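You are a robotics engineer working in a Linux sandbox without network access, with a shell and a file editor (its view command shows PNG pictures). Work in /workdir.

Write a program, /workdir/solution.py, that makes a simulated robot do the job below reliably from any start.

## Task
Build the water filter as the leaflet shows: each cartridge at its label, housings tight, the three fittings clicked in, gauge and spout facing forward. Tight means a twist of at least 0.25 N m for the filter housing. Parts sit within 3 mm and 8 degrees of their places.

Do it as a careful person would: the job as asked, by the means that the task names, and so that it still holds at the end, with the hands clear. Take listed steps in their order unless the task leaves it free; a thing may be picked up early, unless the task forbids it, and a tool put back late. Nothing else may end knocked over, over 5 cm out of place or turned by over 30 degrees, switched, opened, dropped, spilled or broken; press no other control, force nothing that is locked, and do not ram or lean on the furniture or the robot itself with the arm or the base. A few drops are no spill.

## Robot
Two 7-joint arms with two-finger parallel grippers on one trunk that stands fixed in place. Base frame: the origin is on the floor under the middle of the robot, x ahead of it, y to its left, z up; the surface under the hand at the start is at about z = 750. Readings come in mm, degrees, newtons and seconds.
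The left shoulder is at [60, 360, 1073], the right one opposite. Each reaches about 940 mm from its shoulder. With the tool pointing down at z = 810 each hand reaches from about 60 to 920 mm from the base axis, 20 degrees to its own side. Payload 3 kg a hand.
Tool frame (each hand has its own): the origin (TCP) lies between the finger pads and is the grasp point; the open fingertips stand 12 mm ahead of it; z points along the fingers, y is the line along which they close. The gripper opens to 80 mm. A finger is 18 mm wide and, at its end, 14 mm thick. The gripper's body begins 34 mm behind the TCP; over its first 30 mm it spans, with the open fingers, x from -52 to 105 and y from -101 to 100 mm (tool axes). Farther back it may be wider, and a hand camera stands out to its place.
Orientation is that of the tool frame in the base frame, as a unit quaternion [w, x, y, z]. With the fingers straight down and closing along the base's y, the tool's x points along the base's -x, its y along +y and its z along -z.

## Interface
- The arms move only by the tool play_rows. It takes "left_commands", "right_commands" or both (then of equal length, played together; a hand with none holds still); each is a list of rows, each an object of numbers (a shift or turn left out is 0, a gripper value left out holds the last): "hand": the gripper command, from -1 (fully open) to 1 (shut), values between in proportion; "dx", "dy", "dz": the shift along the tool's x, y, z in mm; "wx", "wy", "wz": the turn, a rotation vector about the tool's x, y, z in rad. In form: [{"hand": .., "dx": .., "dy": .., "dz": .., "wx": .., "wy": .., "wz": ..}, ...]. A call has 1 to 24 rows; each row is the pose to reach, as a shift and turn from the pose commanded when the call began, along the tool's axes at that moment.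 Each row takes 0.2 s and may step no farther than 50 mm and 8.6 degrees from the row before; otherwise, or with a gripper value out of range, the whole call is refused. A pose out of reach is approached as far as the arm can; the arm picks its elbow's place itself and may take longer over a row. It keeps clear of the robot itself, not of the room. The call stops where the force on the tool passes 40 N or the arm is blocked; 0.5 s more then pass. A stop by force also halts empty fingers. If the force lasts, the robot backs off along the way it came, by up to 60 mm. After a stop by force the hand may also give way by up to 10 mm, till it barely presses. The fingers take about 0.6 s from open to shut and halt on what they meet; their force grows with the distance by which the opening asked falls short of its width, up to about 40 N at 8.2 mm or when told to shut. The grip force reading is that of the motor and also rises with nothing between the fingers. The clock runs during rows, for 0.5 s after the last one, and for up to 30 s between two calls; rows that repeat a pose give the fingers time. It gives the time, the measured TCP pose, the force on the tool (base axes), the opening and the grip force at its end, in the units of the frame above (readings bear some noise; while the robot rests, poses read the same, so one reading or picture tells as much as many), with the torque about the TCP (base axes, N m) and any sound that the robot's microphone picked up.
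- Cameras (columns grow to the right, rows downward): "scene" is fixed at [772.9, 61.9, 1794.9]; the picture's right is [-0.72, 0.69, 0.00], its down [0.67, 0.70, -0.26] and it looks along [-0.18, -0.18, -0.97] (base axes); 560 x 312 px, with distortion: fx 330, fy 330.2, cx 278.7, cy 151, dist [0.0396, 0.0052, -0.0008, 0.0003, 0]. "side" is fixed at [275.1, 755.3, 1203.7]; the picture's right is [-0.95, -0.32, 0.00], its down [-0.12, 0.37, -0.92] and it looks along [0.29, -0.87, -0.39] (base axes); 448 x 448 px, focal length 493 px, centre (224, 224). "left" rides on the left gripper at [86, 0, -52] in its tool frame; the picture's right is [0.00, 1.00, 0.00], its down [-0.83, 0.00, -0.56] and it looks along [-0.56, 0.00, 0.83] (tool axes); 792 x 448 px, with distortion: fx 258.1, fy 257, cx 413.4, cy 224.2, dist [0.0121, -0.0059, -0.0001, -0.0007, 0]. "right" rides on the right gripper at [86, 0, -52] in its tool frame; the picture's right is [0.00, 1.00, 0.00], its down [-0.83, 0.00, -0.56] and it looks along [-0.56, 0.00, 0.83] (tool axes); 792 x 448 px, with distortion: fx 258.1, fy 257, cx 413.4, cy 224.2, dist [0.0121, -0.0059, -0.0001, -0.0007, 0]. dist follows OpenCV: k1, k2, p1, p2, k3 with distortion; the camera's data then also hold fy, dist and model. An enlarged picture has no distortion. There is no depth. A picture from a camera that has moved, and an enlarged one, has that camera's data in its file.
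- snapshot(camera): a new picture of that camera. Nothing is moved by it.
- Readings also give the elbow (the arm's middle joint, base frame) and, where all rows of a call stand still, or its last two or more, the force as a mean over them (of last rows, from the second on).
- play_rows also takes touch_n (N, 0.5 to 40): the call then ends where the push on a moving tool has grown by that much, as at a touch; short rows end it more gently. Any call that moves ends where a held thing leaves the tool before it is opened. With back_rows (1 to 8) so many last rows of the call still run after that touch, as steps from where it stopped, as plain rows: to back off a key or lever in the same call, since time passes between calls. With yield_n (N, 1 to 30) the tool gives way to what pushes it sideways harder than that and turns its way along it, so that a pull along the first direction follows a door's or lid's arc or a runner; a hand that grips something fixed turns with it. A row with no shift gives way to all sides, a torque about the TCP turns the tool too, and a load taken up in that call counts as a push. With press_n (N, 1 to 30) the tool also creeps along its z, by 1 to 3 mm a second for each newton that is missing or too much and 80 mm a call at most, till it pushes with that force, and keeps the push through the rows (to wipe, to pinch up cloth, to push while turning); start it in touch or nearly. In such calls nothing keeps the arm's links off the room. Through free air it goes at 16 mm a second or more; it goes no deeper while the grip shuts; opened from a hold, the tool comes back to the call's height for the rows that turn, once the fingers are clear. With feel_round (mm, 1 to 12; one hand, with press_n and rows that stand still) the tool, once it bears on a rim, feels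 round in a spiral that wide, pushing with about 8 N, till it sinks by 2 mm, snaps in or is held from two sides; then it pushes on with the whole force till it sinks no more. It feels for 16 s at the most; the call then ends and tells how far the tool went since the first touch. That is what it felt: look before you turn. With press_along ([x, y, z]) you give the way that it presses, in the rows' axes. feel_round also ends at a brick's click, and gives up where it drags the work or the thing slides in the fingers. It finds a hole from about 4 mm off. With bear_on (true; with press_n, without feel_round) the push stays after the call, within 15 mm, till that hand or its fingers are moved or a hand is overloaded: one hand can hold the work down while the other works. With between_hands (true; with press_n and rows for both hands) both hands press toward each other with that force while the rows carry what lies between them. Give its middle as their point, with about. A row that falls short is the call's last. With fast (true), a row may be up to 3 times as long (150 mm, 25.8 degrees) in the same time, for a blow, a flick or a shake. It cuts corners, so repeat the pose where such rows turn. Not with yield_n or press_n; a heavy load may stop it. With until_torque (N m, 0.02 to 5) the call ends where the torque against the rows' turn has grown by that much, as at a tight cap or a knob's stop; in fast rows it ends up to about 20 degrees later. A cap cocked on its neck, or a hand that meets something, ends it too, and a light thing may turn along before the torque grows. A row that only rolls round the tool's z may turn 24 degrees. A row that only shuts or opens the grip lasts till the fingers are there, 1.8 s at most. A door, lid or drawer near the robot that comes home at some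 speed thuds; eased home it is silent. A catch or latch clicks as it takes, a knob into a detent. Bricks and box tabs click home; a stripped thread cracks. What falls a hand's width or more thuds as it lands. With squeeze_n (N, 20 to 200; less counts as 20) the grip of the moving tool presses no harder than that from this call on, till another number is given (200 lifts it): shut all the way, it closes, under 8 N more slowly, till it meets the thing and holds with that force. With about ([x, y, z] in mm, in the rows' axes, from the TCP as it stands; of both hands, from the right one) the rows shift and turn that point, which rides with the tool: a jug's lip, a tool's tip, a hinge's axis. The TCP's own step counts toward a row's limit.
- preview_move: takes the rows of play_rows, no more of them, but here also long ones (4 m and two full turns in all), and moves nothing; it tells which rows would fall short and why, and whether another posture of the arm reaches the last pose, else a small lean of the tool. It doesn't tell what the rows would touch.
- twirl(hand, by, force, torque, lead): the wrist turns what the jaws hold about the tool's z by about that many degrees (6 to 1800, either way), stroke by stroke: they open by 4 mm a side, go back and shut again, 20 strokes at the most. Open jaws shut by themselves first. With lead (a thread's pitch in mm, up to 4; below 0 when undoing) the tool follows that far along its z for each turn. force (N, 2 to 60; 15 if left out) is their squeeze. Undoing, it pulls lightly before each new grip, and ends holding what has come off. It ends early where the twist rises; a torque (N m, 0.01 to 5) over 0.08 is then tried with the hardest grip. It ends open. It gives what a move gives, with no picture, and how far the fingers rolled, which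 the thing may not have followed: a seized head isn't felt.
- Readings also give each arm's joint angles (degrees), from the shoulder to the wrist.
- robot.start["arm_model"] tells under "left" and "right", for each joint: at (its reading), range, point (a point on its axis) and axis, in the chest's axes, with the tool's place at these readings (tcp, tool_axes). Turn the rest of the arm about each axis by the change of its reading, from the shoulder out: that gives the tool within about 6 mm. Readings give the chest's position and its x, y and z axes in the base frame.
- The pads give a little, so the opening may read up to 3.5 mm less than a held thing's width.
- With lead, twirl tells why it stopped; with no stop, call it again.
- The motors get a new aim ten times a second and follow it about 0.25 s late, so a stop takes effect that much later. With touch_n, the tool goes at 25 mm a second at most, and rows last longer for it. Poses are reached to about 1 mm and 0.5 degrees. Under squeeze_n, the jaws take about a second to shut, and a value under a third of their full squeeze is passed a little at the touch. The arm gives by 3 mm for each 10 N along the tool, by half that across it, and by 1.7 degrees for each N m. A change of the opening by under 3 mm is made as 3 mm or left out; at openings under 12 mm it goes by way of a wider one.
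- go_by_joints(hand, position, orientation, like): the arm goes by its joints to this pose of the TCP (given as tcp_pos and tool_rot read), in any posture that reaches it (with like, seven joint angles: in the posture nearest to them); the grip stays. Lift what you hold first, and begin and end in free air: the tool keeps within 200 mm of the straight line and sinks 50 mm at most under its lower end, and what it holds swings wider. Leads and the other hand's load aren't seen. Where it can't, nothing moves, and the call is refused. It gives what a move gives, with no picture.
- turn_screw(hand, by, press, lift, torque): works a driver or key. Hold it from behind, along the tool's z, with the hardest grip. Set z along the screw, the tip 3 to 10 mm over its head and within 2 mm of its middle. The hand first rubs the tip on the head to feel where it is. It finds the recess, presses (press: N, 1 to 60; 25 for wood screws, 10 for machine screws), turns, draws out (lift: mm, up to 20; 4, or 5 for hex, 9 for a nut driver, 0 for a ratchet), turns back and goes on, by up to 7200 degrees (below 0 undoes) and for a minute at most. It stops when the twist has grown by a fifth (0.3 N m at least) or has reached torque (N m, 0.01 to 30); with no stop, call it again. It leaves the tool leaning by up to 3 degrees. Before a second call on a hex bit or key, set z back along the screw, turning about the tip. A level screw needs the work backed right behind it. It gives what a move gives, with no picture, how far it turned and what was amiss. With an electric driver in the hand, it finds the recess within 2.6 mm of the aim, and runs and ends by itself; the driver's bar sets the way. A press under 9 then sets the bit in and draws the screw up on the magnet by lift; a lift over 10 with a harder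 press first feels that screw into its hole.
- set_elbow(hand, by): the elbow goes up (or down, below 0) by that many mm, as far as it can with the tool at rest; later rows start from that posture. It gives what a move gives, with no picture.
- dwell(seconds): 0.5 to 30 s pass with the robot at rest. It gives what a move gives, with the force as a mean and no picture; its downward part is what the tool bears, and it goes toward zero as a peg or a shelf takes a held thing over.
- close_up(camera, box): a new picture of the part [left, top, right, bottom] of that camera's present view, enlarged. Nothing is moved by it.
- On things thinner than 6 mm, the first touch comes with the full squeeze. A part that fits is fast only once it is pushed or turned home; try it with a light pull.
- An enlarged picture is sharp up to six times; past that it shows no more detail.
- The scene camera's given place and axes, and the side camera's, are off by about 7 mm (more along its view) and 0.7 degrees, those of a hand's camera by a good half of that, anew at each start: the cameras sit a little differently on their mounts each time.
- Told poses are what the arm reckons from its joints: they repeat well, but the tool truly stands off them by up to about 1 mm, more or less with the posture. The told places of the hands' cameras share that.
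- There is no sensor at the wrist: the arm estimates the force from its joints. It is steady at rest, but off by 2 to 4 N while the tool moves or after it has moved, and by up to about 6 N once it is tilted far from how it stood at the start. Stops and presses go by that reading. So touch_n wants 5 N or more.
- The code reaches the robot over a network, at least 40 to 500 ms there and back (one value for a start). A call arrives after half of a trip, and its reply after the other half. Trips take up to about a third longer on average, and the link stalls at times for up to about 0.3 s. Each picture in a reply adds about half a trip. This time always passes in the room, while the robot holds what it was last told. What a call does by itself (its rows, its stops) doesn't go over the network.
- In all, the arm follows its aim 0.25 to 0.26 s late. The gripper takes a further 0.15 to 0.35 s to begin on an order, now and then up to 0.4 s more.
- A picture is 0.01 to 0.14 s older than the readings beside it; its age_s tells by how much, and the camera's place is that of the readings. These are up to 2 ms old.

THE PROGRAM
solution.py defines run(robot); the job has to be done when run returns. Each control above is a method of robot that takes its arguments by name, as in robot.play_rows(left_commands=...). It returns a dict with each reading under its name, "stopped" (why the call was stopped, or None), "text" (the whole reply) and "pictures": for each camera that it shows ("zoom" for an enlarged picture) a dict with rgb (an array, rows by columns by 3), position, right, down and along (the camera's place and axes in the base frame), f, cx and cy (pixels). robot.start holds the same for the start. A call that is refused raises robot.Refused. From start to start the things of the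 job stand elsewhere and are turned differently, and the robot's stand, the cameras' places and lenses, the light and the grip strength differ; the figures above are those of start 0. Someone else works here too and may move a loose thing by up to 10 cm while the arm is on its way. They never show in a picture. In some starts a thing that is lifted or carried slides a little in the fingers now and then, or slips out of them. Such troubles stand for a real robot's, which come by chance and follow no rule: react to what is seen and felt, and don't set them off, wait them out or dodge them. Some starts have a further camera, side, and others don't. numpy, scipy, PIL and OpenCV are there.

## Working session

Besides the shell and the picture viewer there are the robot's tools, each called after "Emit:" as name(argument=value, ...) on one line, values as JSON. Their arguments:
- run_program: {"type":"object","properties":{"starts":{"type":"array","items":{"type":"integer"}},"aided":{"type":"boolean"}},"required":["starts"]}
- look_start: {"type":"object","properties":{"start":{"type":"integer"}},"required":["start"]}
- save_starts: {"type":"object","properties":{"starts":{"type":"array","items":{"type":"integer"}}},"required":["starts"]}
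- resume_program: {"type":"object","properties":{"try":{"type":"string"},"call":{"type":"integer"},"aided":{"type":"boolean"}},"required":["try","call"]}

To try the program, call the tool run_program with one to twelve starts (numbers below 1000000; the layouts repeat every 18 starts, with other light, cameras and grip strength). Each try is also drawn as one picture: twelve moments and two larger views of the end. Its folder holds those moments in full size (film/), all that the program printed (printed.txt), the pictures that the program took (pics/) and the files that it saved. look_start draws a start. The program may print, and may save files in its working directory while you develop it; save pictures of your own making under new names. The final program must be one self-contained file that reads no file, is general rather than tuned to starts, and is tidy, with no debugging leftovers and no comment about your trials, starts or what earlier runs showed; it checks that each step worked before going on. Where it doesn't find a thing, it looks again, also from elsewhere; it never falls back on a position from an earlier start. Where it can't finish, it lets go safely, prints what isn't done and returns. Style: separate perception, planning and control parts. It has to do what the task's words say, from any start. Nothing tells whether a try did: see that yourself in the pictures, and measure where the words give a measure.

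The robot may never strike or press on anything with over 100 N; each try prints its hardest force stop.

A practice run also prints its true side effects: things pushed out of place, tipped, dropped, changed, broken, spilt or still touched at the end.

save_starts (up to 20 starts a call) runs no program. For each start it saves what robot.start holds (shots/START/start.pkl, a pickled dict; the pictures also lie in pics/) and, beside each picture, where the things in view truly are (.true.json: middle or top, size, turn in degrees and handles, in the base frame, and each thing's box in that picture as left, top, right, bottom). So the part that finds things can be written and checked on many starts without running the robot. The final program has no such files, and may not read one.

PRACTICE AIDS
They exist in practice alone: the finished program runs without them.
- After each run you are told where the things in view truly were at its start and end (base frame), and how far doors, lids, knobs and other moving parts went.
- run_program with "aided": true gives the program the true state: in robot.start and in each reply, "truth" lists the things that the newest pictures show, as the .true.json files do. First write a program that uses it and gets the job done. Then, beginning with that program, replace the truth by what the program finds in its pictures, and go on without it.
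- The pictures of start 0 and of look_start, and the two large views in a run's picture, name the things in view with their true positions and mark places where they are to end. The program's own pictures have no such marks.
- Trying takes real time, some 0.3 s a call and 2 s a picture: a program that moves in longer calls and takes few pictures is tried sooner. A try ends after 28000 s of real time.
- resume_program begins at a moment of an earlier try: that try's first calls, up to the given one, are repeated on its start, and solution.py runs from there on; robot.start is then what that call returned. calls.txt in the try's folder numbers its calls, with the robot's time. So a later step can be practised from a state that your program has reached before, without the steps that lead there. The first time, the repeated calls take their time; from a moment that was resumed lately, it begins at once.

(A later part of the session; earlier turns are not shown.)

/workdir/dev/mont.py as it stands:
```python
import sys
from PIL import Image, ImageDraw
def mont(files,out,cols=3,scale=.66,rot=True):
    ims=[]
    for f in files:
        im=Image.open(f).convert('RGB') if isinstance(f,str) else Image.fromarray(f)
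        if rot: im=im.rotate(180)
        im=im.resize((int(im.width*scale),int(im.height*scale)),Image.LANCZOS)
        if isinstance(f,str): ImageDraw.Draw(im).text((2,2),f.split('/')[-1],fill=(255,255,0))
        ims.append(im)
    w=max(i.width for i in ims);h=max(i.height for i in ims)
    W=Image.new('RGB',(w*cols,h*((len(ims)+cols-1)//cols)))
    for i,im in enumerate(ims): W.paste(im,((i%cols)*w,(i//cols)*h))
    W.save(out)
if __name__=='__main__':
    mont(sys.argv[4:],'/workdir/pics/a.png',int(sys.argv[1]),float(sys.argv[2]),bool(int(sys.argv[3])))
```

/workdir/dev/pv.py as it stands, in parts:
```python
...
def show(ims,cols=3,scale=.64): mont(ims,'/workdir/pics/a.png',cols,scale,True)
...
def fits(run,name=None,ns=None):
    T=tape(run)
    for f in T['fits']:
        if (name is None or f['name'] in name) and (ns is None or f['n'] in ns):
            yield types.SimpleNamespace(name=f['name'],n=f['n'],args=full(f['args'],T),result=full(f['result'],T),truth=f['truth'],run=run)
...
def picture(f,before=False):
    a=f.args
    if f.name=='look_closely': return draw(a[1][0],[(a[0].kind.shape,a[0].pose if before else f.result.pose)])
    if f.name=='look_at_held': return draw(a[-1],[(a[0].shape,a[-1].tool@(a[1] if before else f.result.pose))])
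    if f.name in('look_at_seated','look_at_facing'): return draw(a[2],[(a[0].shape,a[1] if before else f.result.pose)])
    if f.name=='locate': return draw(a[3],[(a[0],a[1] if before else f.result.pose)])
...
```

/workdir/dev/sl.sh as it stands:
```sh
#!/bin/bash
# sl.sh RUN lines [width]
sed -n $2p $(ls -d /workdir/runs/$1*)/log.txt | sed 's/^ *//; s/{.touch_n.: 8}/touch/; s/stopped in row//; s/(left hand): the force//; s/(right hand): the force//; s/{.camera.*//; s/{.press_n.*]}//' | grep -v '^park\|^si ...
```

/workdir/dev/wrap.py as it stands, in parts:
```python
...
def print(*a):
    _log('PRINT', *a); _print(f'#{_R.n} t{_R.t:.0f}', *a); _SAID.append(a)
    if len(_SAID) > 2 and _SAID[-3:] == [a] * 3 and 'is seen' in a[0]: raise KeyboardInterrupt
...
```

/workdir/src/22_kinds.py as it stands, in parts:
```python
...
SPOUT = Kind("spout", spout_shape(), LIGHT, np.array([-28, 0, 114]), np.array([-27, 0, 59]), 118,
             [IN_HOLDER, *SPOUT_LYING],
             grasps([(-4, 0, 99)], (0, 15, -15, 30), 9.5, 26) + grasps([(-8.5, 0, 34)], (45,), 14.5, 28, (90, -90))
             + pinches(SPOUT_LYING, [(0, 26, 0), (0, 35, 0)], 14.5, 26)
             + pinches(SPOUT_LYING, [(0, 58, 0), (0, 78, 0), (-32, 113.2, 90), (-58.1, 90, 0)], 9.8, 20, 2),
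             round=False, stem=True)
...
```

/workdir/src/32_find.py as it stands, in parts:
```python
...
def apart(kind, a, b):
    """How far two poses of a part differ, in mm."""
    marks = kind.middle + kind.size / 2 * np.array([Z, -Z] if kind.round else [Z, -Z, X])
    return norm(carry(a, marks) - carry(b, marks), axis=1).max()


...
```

Emit:
run_program(starts=[16,1,2,7], aided=true)

```text
start 16: the program ran to its end; ended at 281 s after 143 calls; force stops 0; side effects: none; picture: runs/031_start16/film.png
truly, at the start (base frame, mm): sealing ring middle [495.0, 200.0, 765.0], turned -90.0 degrees; sediment cartridge middle [754.0, 239.0, 793.0], turned -148.0 degrees; end cap middle [647.0, 420.0, 761.0], turned -64.0 degrees; sealing ring middle [495.0, 115.0, 765.0], turned -90.0 degrees; carbon cartridge middle [630.0, 330.0, 793.0], turned -90.0 degrees; end cap middle [529.0, 406.0, 761.0], turned -42.0 degrees; sealing ring middle [495.0, 30.0, 765.0], turned -90.0 degrees; mineral cartridge middle [710.0, 410.0, 793.0], turned -90.0 degrees; end cap middle [530.0, 299.0, 761.0], turned 150.0 degrees; filter housing middle [700.0, -100.0, 802.0], turned -90.0 degrees; filter housing middle [727.0, -219.0, 782.0], turned -89.0 degrees; filter housing middle [620.0, -142.0, 802.0], turned -90.0 degrees; hose connector middle [438.0, 282.0, 763.0], turned 85.0 degrees; pressure gauge middle [456.0, 423.0, 763.0], turned 160.0 degrees; spout middle [492.0, -120.0, 815.0], turned -90.0 degrees; leaflet middle [870.0, -125.0, 883.0], turned -90.0 degrees
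truly, at the end (base frame, mm): sealing ring middle [495.0, 200.0, 765.0], turned -90.0 degrees; sediment cartridge middle [754.0, 239.0, 793.0], turned -148.0 degrees; end cap middle [647.0, 420.0, 761.0], turned -64.0 degrees; sealing ring middle [495.0, 115.0, 765.0], turned -90.0 degrees; carbon cartridge middle [630.0, 330.0, 793.0], turned -90.0 degrees; end cap middle [529.0, 406.0, 761.0], turned -42.0 degrees; sealing ring middle [495.0, 30.0, 765.0], turned -90.0 degrees; mineral cartridge middle [710.0, 410.0, 793.0], turned -90.0 degrees; end cap middle [530.0, 299.0, 761.0], turned 150.0 degrees; filter housing middle [700.0, -100.0, 802.0], turned -90.0 degrees; filter housing middle [727.0, -219.0, 782.0], turned -89.0 degrees; filter housing middle [620.0, -142.0, 802.0], turned -90.0 degrees; hose connector middle [624.0, 255.0, 805.0], turned -149.0 degrees; pressure gauge middle [678.0, 255.0, 813.0], turned -90.0 degrees; spout middle [597.0, -25.0, 842.0], turned -90.0 degrees; filter base middle [642.0, 115.0, 783.0], turned -90.0 degrees
truly, parts that move: spray bottle trigger turns from 0 (shut) to 20 (open) degrees: -0 at the start, -0 to -0 on the way, -0 at the end
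#34 t60 FORCED spout 5 inf
#34 t60 skip spout
#34 t60 skip spout
#34 t60 skip spout
#34 t60 skip spout
#34 t60 skip spout
#143 t281 dev stop
calls 143 pics 34 t 281 cpu 110

start 1: the program ran to its end; ended at 514 s after 215 calls; force stops 0; side effects: none; picture: runs/031_start1/film.png
truly, at the start (base frame, mm): sealing ring middle [495.0, 0.0, 765.0], turned -90.0 degrees; sediment cartridge middle [840.0, 94.0, 788.0], turned -134.0 degrees; end cap middle [640.0, 207.0, 761.0], turned 28.0 degrees; sealing ring middle [495.0, -85.0, 765.0], turned -90.0 degrees; carbon cartridge middle [630.0, 130.0, 793.0], turned -90.0 degrees; end cap middle [530.0, 201.0, 761.0], turned 41.0 degrees; sealing ring middle [495.0, -170.0, 765.0], turned -90.0 degrees; mineral cartridge middle [726.0, 221.0, 793.0], turned 45.0 degrees; end cap middle [545.0, 130.0, 761.0], turned -90.0 degrees; filter housing middle [700.0, -300.0, 802.0], turned -90.0 degrees; filter housing middle [700.0, -385.0, 802.0], turned -90.0 degrees; filter housing middle [620.0, -342.0, 802.0], turned -90.0 degrees; hose connector middle [442.0, 109.0, 763.0], turned -84.0 degrees; pressure gauge middle [455.0, 192.0, 763.0], turned -96.0 degrees; spout middle [493.0, -320.0, 815.0], turned -90.0 degrees; filter base middle [641.0, -85.0, 783.0], turned -90.0 degrees
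truly, at the end (base frame, mm): sealing ring middle [486.0, 5.0, 765.0], turned -102.0 degrees; sediment cartridge middle [840.0, 94.0, 788.0], turned -134.0 degrees; end cap middle [640.0, 207.0, 761.0], turned 28.0 degrees; sealing ring middle [495.0, -85.0, 765.0], turned -90.0 degrees; carbon cartridge middle [630.0, 130.0, 793.0], turned -90.0 degrees; end cap middle [530.0, 201.0, 761.0], turned 41.0 degrees; sealing ring middle [577.0, -326.0, 778.0], turned 157.0 degrees; mineral cartridge middle [726.0, 221.0, 793.0], turned 45.0 degrees; end cap middle [545.0, 130.0, 761.0], turned -90.0 degrees; filter housing middle [700.0, -300.0, 802.0], turned -90.0 degrees; filter housing middle [700.0, -385.0, 802.0], turned -90.0 degrees; filter housing middle [620.0, -342.0, 802.0], turned -90.0 degrees; hose connector middle [442.0, 109.0, 763.0], turned -84.0 degrees; pressure gauge middle [455.0, 192.0, 763.0], turned -96.0 degrees; spout middle [510.0, 70.0, 762.0], turned -34.0 degrees; spray bottle trigger middle [681.0, -707.0, 975.0], turned to -0.0 degrees (shut 0.0, open 20.0)
truly, parts that move: red hot water paddle turns from 0 (shut) to 20 (open) degrees: -0 at the start, -0 to -0 on the way, -0 at the end; spray bottle trigger turns from 0 (shut) to 20 (open) degrees: -0 at the start, -0 to -0 on the way, -0 at the end
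#46 t103 Setback: DROP spout row 5/11 at [622.0, -242.0, 914.0].
#93 t197 Setback: the spout is not where it was.
#121 t267 Setback: the fingers met something beside the spout.
#164 t372 Setback: the spout is not where it was.
#190 t444 Setback: the fingers met something beside the spout.
#213 t508 Setback: the fingers met something beside the spout.
#215 t514 Not done: spout, gauge, connector, ring, ring, ring, mineral, carbon, sediment, cap, cap, cap, housing, housing, housing.
calls 215 pics 66 t 514 cpu 372

start 2: the program ran to its end; ended at 611 s after 269 calls; force stops 0; side effects: none; picture: runs/031_start2/film.png
truly, at the start (base frame, mm): sealing ring middle [595.0, 50.0, 765.0], turned -90.0 degrees; sediment cartridge middle [871.0, 126.0, 791.0], turned 124.0 degrees; end cap middle [725.0, 260.0, 761.0], turned -90.0 degrees; sealing ring middle [595.0, -35.0, 765.0], turned -90.0 degrees; carbon cartridge middle [730.0, 180.0, 793.0], turned -90.0 degrees; end cap middle [645.0, 265.0, 761.0], turned -90.0 degrees; sealing ring middle [595.0, -120.0, 765.0], turned -90.0 degrees; mineral cartridge middle [810.0, 260.0, 793.0], turned -90.0 degrees; end cap middle [645.0, 180.0, 761.0], turned -90.0 degrees; filter housing middle [800.0, -250.0, 802.0], turned -90.0 degrees; filter housing middle [794.0, -356.0, 783.0], turned -169.0 degrees; filter housing middle [681.0, -310.0, 783.0], turned -145.0 degrees; hose connector middle [554.0, 262.0, 763.0], turned -34.0 degrees; pressure gauge middle [565.0, 220.0, 787.0], turned -90.0 degrees; spout middle [592.0, -270.0, 815.0], turned -90.0 degrees; filter kit board middle [690.0, -35.0, 759.0], turned -90.0 degrees
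truly, at the end (base frame, mm): sealing ring middle [595.0, 50.0, 765.0], turned -90.0 degrees; sediment cartridge middle [871.0, 126.0, 791.0], turned 124.0 degrees; end cap middle [725.0, 260.0, 761.0], turned -90.0 degrees; sealing ring middle [595.0, -35.0, 765.0], turned -90.0 degrees; carbon cartridge middle [730.0, 180.0, 793.0], turned -90.0 degrees; end cap middle [645.0, 265.0, 761.0], turned -90.0 degrees; sealing ring middle [595.0, -120.0, 765.0], turned -90.0 degrees; mineral cartridge middle [810.0, 260.0, 793.0], turned -90.0 degrees; end cap middle [648.0, 180.0, 761.0], turned -94.0 degrees; filter housing middle [800.0, -250.0, 802.0], turned -90.0 degrees; filter housing middle [794.0, -356.0, 783.0], turned -169.0 degrees; filter housing middle [681.0, -310.0, 783.0], turned -145.0 degrees; hose connector middle [722.0, 105.0, 805.0], turned 68.0 degrees; pressure gauge middle [641.0, 197.0, 775.0], turned -100.0 degrees; spout middle [696.0, -176.0, 842.0], turned -89.0 degrees; leaflet middle [970.0, -275.0, 883.0], turned -90.0 degrees
truly, parts that move: red hot water paddle turns from 0 (shut) to 20 (open) degrees: -0 at the start, -0 to -0 on the way, -0 at the end; spray bottle trigger turns from 0 (shut) to 20 (open) degrees: -0 at the start, -0 to -0 on the way, -0 at the end
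#34 t60 Setback: no spout is seen where a hand can take it.
#58 t156 Setback: DROP spout row 4/11 at [701.0, -206.0, 914.0].
#151 t327 Setback: DROP gauge row 4/14 at [659.0, 158.0, 862.0].
#181 t407 Setback: DROP connector row 18/27 at [706.0, 131.0, 864.0].
#244 t539 Setback: no gauge is seen where a hand can take it.
#257 t560 Setback: no gauge is seen where a hand can take it.
#269 t611 Setback: no gauge is seen where a hand can take it.
#269 t611 dev stop
calls 269 pics 73 t 611 cpu 446

start 7: the program ran to its end; ended at 520 s after 230 calls; force stops 0; side effects: none; picture: runs/031_start7/film.png
truly, at the start (base frame, mm): sealing ring middle [495.0, 100.0, 765.0], turned -90.0 degrees; sediment cartridge middle [859.0, 197.0, 788.0], turned -163.0 degrees; end cap middle [641.0, 283.0, 761.0], turned -58.0 degrees; sealing ring middle [495.0, 15.0, 765.0], turned -90.0 degrees; carbon cartridge middle [613.0, 213.0, 793.0], turned 92.0 degrees; end cap middle [545.0, 315.0, 761.0], turned -90.0 degrees; sealing ring middle [495.0, -70.0, 765.0], turned -90.0 degrees; mineral cartridge middle [710.0, 310.0, 793.0], turned -90.0 degrees; end cap middle [535.0, 244.0, 761.0], turned 43.0 degrees; filter housing middle [700.0, -200.0, 802.0], turned -90.0 degrees; filter housing middle [700.0, -285.0, 802.0], turned -90.0 degrees; filter housing middle [600.0, -269.0, 783.0], turned -47.0 degrees; hose connector middle [494.0, 154.0, 763.0], turned -106.0 degrees; pressure gauge middle [429.0, 290.0, 763.0], turned 14.0 degrees; spout middle [493.0, -220.0, 815.0], turned -90.0 degrees; old toothbrush middle [680.0, -460.0, 758.0], turned -86.0 degrees
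truly, at the end (base frame, mm): sealing ring middle [495.0, 96.0, 765.0], turned -93.0 degrees; sediment cartridge middle [859.0, 197.0, 788.0], turned -163.0 degrees; end cap middle [641.0, 283.0, 761.0], turned -58.0 degrees; sealing ring middle [495.0, 15.0, 765.0], turned -90.0 degrees; carbon cartridge middle [613.0, 213.0, 793.0], turned 92.0 degrees; end cap middle [545.0, 315.0, 761.0], turned -90.0 degrees; sealing ring middle [495.0, -70.0, 765.0], turned -90.0 degrees; mineral cartridge middle [710.0, 310.0, 793.0], turned -90.0 degrees; end cap middle [535.0, 244.0, 761.0], turned 43.0 degrees; filter housing middle [700.0, -200.0, 802.0], turned -90.0 degrees; filter housing middle [700.0, -285.0, 802.0], turned -90.0 degrees; filter housing middle [600.0, -269.0, 783.0], turned -47.0 degrees; hose connector middle [623.0, 155.0, 805.0], turned -159.0 degrees; pressure gauge middle [677.0, 155.0, 813.0], turned -90.0 degrees; spout middle [597.0, -125.0, 842.0], turned -90.0 degrees; filter base middle [642.0, 15.0, 783.0], turned -90.0 degrees
truly, parts that move: spray bottle trigger turns from 0 (shut) to 20 (open) degrees: -0 at the start, -0 to -0 on the way, -0 at the end; red hot water paddle turns from 0 (shut) to 20 (open) degrees: -0 at the start, -0 to -0 on the way, -0 at the end
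#46 t108 Setback: DROP spout row 1/11 at [537.0, -206.0, 887.0].
#101 t227 Setback: DROP gauge row 8/21 at [434.0, 48.0, 797.0].
#183 t406 Setback: a part slipped out of the fingers.
#230 t520 dev stop
calls 230 pics 55 t 520 cpu 159
```

```bash
cd /workdir; grep -n "find_parts(spout" -A3 runs/031_start2/log.txt | cut -c1-200 | head -30; grep -n "choose_move\|= Move\|PRINT\|look_closely\|= spout" runs/031_start1/log.txt | cut -c1-260; grep -n "find_parts(spout" -A4 runs/031_start1/log.txt | cut -c1-200 | grep "spout\[" 
```

```text
90:    find_parts(spout)
91-      = list cpu2
92:    find_parts(spout, True)
93-      = 
94-          spout[780.1, -131.8, 790.5] z[0.24, 0.95, -0.2] yaw-25 s0.38
95-          spout[727.7, 89.6, 774.8] z[-0.94, 0.05, 0.33] yaw86 s0.36 cpu55
--
154:    find_parts(spout)
155-      = 
156-          spout[592.2, -269.8, 819.4] z[0.0, 0.01, 1.0] yaw1 s0.56
157-          spout[780.0, -131.5, 791.9] z[0.19, 0.97, -0.16] yaw-20 s0.45 cpu3
--
243:    find_parts(spout)
244-      = list cpu2
245:    find_parts(spout, True)
246-      = 
247-          spout[590.2, -215.7, 764.9] z[-0.68, 0.73, 0.05] yaw43 s0.70
248-          spout[746.9, 93.4, 772.6] z[1.0, 0.07, 0.01] yaw94 s0.41
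96:choose_move()
103:  = Move(spout[493.8, -320.4, 815.0] z[0.0, 0.0, 1.0] yaw0 s0.59 right cost0.6 slant0 w9.5 pick[516.8 -320.4 855.0 z[0.0, 0.0, -1.0] yaw-179.9] drop[618.0 -226.1 882.5 z[0.0, -0.0, -1.0] yaw179.8] GOAL)
111:    look_closely(spout[493.8, -320.4, 815.0] z[0.0, 0.0, 1.0] yaw0 s0.59)
112:      = spout[492.6, -320.9, 815.3] z[0.01, 0.0, 1.0] yaw-0 s0.59 | true [493.0, -320.0, 815.0] err [-0.37 -0.88  0.33]
122:PRINT Setback: DROP spout row 5/11 at [622.0, -242.0, 914.0].
187:choose_move()
194:  = Move(spout[530.8, -241.7, 766.2] z[-0.67, 0.74, -0.06] yaw42 s0.66 right cost18.8 slant90 w9.8 pick[485.1 -236.6 776.2 z[0.49, -0.599, -0.634] yaw-44.0] drop[461.9 -331.4 848.8 z[0.0, 0.682, -0.731] yaw-90.0] stop)
202:    look_closely(spout[530.8, -241.7, 766.2] z[-0.67, 0.74, -0.06] yaw42 s0.66)
203:      = spout[530.1, -241.7, 761.2] z[-0.7, 0.71, -0.02] yaw45 s0.69 | true [530.0, -241.0, 762.0] err [ 0.07 -0.67 -0.78]
205:choose_move()
212:  = Move(spout[530.1, -241.7, 761.2] z[-0.7, 0.71, -0.02] yaw45 s0.66 right cost18.8 slant90 w9.8 pick[484.1 -239.4 771.2 z[0.52, -0.531, -0.669] yaw-44.8] drop[461.9 -331.4 848.8 z[0.0, 0.682, -0.731] yaw-90.0] stop) cpu2
219:    look_closely(spout[530.1, -241.7, 761.2] z[-0.7, 0.71, -0.02] yaw45 s0.66)
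220:      = spout[529.8, -241.8, 761.3] z[-0.7, 0.71, -0.02] yaw44 s0.70 | true [530.0, -241.0, 762.0] err [-0.18 -0.77 -0.65]
245:choose_move()
252:  = Move(spout[492.7, -319.3, 815.0] z[0.0, 0.0, 1.0] yaw-0 s1.00 right cost0.6 slant0 w9.5 pick[515.7 -319.4 855.0 z[0.0, -0.0, -1.0] yaw179.9] drop[618.0 -226.1 882.5 z[0.0, -0.0, -1.0] yaw179.8] GOAL)
260:    look_closely(spout[492.7, -319.3, 815.0] z[0.0, 0.0, 1.0] yaw-0 s1.00)
261:      = spout[497.0, -309.4, 815.0] z[-0.01, -0.0, 1.0] yaw1 s0.04 | true [456.0, -370.0, 762.0] err [41.02 60.58 52.96]
262:PRINT Setback: the spout is not where it was.
330:choose_move()
337:  = Move(spout[456.2, -368.1, 766.4] z[-0.24, -0.97, -0.05] yaw-14 s0.65 right cost16.7 slant90 w14.5 pick[487.7 -354.5 775.7 z[0.157, 0.747, -0.647] yaw73.7] drop[471.4 80.9 793.8 z[0.0, 0.682, -0.731] yaw-90.0] stop)
344:    look_closely(spout[456.2, -368.1, 766.4] z[-0.24, -0.97, -0.05] yaw-14 s0.65)
345:      = spout[456.0, -370.2, 761.4] z[-0.25, -0.97, -0.02] yaw-15 s0.79 | true [456.0, -370.0, 762.0] err [ 0.04 -0.15 -0.64]
347:choose_move()
354:  = Move(spout[456.0, -370.2, 761.4] z[-0.25, -0.97, -0.02] yaw-15 s0.65 right cost16.6 slant90 w14.5 pick[487.5 -356.6 771.0 z[0.184, 0.719, -0.671] yaw75.3] drop[471.4 80.9 793.8 z[0.0, 0.682, -0.731] yaw-90.0] stop)
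361:    look_closely(spout[456.0, -370.2, 761.4] z[-0.25, -0.97, -0.02] yaw-15 s0.65)
362:      = spout[456.1, -370.1, 761.5] z[-0.25, -0.97, -0.02] yaw-14 s0.74 | true [456.0, -370.0, 762.0] err [ 0.09 -0.07 -0.54]
367:PRINT Setback: the fingers met something beside the spout.
427:choose_move()
434:  = Move(spout[456.4, -370.1, 761.5] z[-0.23, -0.97, -0.02] yaw-13 s0.71 right cost19.0 slant90 w9.8 pick[418.3 -396.0 771.2 z[0.172, 0.723, -0.669] yaw76.6] drop[529.5 79.3 848.8 z[0.0, 0.682, -0.731] yaw-90.0] stop) cpu2
442:    look_closely(spout[456.4, -370.1, 761.5] z[-0.23, -0.97, -0.02] yaw-13 s0.71)
443:      = spout[456.2, -370.3, 761.5] z[-0.26, -0.97, -0.02] yaw-15 s0.70 | true [456.0, -370.0, 762.0] err [ 0.22 -0.32 -0.53]
472:choose_move()
479:  = Move(spout[492.7, 90.1, 815.0] z[0.0, 0.0, 1.0] yaw-179 s1.00 right cost1.9 slant0 w9.5 pick[469.7 89.5 855.0 z[-0.0, -0.0, -1.0] yaw1.4] drop[618.0 -226.1 882.5 z[0.0, -0.0, -1.0] yaw179.8] GOAL)
487:    look_closely(spout[492.7, 90.1, 815.0] z[0.0, 0.0, 1.0] yaw-179 s1.00)
488:      = spout[499.3, 99.1, 815.0] z[-0.01, 0.0, 1.0] yaw-179 s0.04 | true [510.0, 70.0, 762.0] err [-10.65  29.08  52.96]
489:PRINT Setback: the spout is not where it was.
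554:choose_move()
562:  = Move(spout[510.7, 70.0, 761.5] z[0.82, -0.58, -0.02] yaw-125 s0.77 left cost27.9 slant90 w9.8 pick[496.8 46.8 771.2 z[-0.608, 0.428, -0.669] yaw144.8] drop[475.9 97.6 816.8 z[-0.341, -0.591, -0.731] yaw60.0] stop)
570:    look_closely(spout[510.7, 70.0, 761.5] z[0.82, -0.58, -0.02] yaw-125 s0.77)
571:      = spout[510.9, 70.1, 761.5] z[0.83, -0.56, -0.02] yaw-124 s0.66 | true [510.0, 70.0, 762.0] err [ 0.93  0.05 -0.53]
578:PRINT Setback: the fingers met something beside the spout.
640:choose_move()
647:  = Move(spout[510.7, 70.1, 761.5] z[0.82, -0.57, -0.02] yaw-125 s0.78 right cost28.1 slant90 w9.8 pick[496.8 46.8 771.2 z[-0.608, 0.427, -0.669] yaw145.0] drop[516.6 -328.2 816.8 z[0.341, 0.591, -0.731] yaw-120.0] stop)
655:    look_closely(spout[510.7, 70.1, 761.5] z[0.82, -0.57, -0.02] yaw-125 s0.78)
656:      = spout[509.9, 69.8, 761.3] z[0.83, -0.56, -0.03] yaw-124 s0.72 | true [510.0, 70.0, 762.0] err [-0.13 -0.25 -0.68]
662:PRINT Setback: the fingers met something beside the spout.
667:PRINT Not done: spout, gauge, connector, ring, ring, ring, mineral, carbon, sediment, cap, cap, cap, housing, housing, housing.
92-          spout[493.8, -320.4, 815.0] z[0.0, 0.0, 1.0] yaw0 s0.59 cpu2
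181-          spout[530.8, -241.7, 766.2] z[-0.67, 0.74, -0.06] yaw42 s0.66
182-          spout[606.8, -189.3, 778.6] z[-0.21, -0.91, 0.36] yaw165 s0.47
183-          spout[614.8, 16.0, 774.4] z[-0.12, 0.99, 0.08] yaw-172 s0.40 cpu57
323-          spout[456.2, -368.1, 766.4] z[-0.24, -0.97, -0.05] yaw-14 s0.65
324-          spout[612.5, 13.6, 785.5] z[-0.15, 0.99, -0.06] yaw-171 s0.40
325-          spout[611.2, -187.6, 777.9] z[-0.14, -0.99, -0.02] yaw172 s0.37
423-          spout[456.4, -370.1, 761.5] z[-0.23, -0.97, -0.02] yaw-13 s0.71 cpu3
548-          spout[510.7, 70.0, 761.5] z[0.82, -0.58, -0.02] yaw-125 s0.77
549-          spout[613.0, 16.8, 781.8] z[-0.19, 0.97, 0.18] yaw-168 s0.41
550-          spout[608.9, -186.4, 772.0] z[-0.18, -0.97, 0.19] yaw168 s0.39 cpu52
636-          spout[510.7, 70.1, 761.5] z[0.82, -0.57, -0.02] yaw-125 s0.78 cpu2
```

View /workdir/runs/031_start1/film.png

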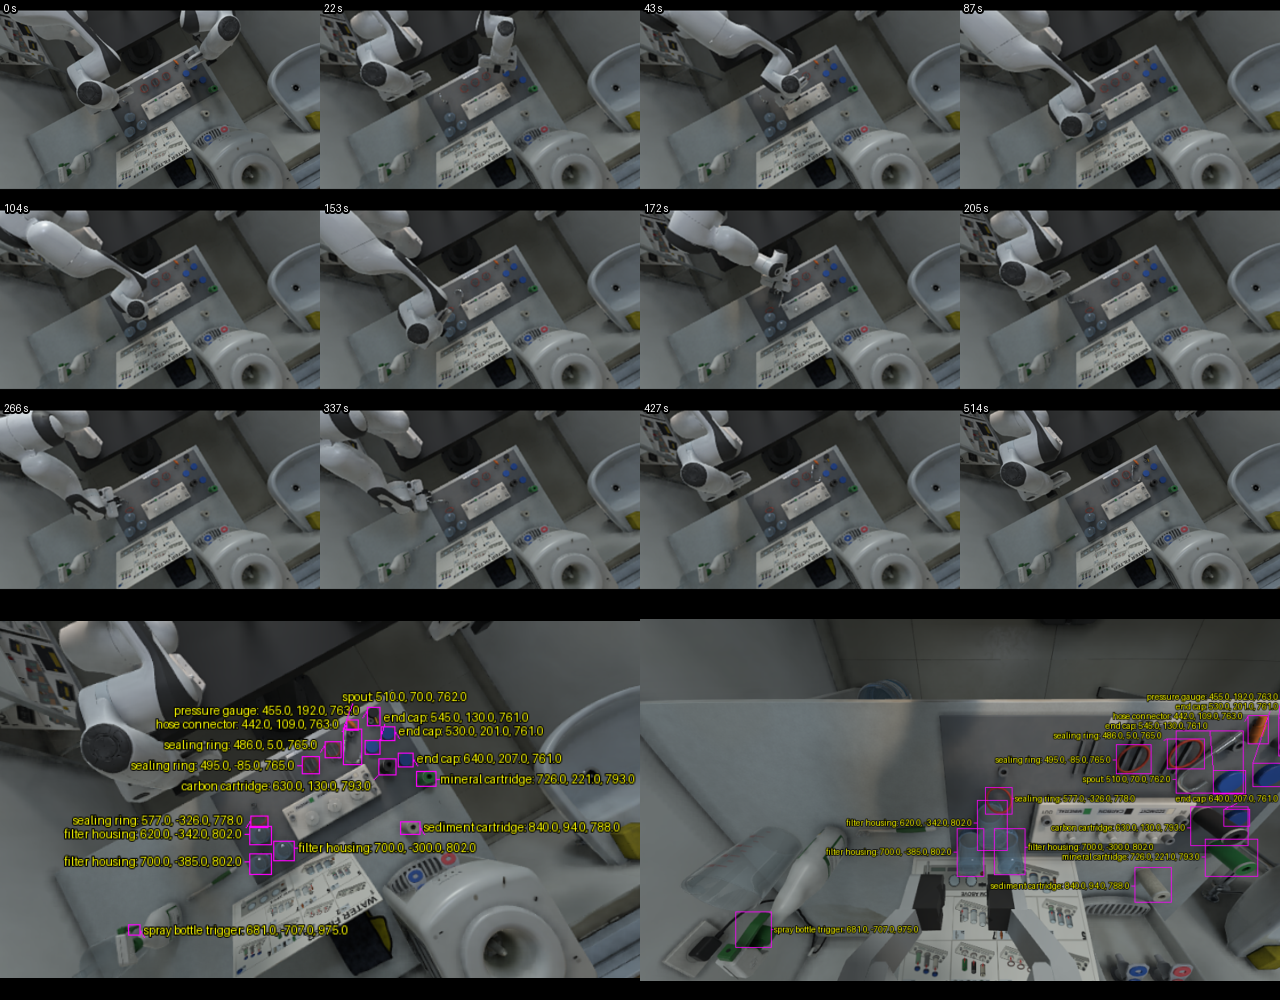

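```bash
cd /workdir; dev/sl.sh 031_start1 221,244 240; echo; dev/sl.sh 031_start1 362,372 240; echo; dev/sl.sh 031_start1 443,471 240; echo;  dev/sl.sh 031_start1 571,580 240
```

```text
sed: read error on /workdir/runs/031_start1: Is a directory
sed: read error on /workdir/runs/031_start1: Is a directory
sed: read error on /workdir/runs/031_start1: Is a directory
sed: read error on /workdir/runs/031_start1: Is a directory
```

```bash
cd /workdir; grep -n "= Move(spout" runs/031_start2/log.txt runs/031_start7/log.txt | cut -c1-270; cd dev; cat > a.py <<'E'
from pv import *
ims=[]
for f in fits('031_start1',['look_at_held']):
    print(f.n,f.result.score,apart(SPOUT,f.result.pose,f.args[1]));ims.append(picture(f))
for f in fits('031_start1',['locate']):
    print(f.n,f.result.score);ims.append(picture(f))
for r in ('031_start2','031_start7'):
  for f in fits(r,['look_at_held']):
    if f.args[0] is SPOUT and len(ims)<6: print(r,f.n,f.result.score,apart(SPOUT,f.result.pose,f.args[1]));ims.append(picture(f))
show(ims,3,.8)
E
python a.py
```

```text
runs/031_start2/log.txt:168:  = Move(spout[592.2, -269.8, 819.4] z[0.0, 0.01, 1.0] yaw1 s0.56 right cost0.6 slant0 w9.5 pick[615.3 -269.0 859.4 z[-0.002, -0.01, -1.0] yaw-179.0] drop[717.7 -174.3 882.4 z[0.0, -0.0, -1.0] yaw179.7] GOAL)
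runs/031_start2/log.txt:261:  = Move(spout[590.2, -215.7, 764.9] z[-0.68, 0.73, 0.05] yaw43 s0.70 right cost15.1 slant45 w14.5 pick[626.9 -216.2 773.7 z[0.487, -0.466, -0.738] yaw-50.0] drop[562.9 137.1 790.0 z[0.612, 0.354, -0.707] yaw-150.0] stop)
runs/031_start2/log.txt:280:  = Move(spout[589.7, -215.3, 761.5] z[-0.68, 0.74, -0.02] yaw43 s0.70 right cost17.1 slant45 w14.5 pick[626.4 -215.3 770.6 z[0.489, -0.529, -0.694] yaw-47.5] drop[562.9 137.1 790.0 z[0.612, 0.354, -0.707] yaw-150.0] stop)
runs/031_start2/log.txt:325:  = Move(spout[560.0, 167.0, 815.0] z[0.0, 0.0, 1.0] yaw-60 s1.00 right cost3.0 slant0 w9.5 pick[571.4 147.0 855.0 z[0.0, -0.0, -1.0] yaw-60.3] drop[717.7 -174.3 882.4 z[0.0, -0.0, -1.0] yaw-0.3] GOAL)
runs/031_start2/log.txt:344:  = Move(spout[555.4, 166.2, 817.3] z[0.01, 0.04, 1.0] yaw-58 s1.00 right cost3.0 slant0 w9.5 pick[567.7 148.3 858.0 z[-0.006, -0.041, -0.999] yaw-58.4] drop[717.7 -174.3 882.4 z[0.0, -0.0, -1.0] yaw-0.3] GOAL)
runs/031_start7/log.txt:104:  = Move(spout[492.8, -220.3, 815.0] z[0.0, 0.0, 1.0] yaw1 s0.57 right cost0.6 slant0 w9.5 pick[515.8 -220.1 855.0 z[0.0, 0.0, -1.0] yaw-179.5] drop[618.7 -125.4 882.3 z[0.0, -0.0, -1.0] yaw179.9] GOAL)
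runs/031_start7/log.txt:192:  = Move(spout[491.4, -220.3, 819.2] z[-0.02, -0.02, 1.0] yaw-1 s0.55 right cost0.7 slant0 w9.5 pick[513.6 -221.5 859.6 z[0.021, 0.016, -1.0] yaw178.7] drop[618.7 -125.4 882.3 z[0.0, -0.0, -1.0] yaw179.9] GOAL)
80 0.25538149707856156 12.283965393582214
149 0.09274172444435293 0.0
81 0.6013256962155882
150 0.9618224775585646
031_start2 95 0.13819781156075295 0.0
031_start2 125 0.5246388099053009 0.0
```

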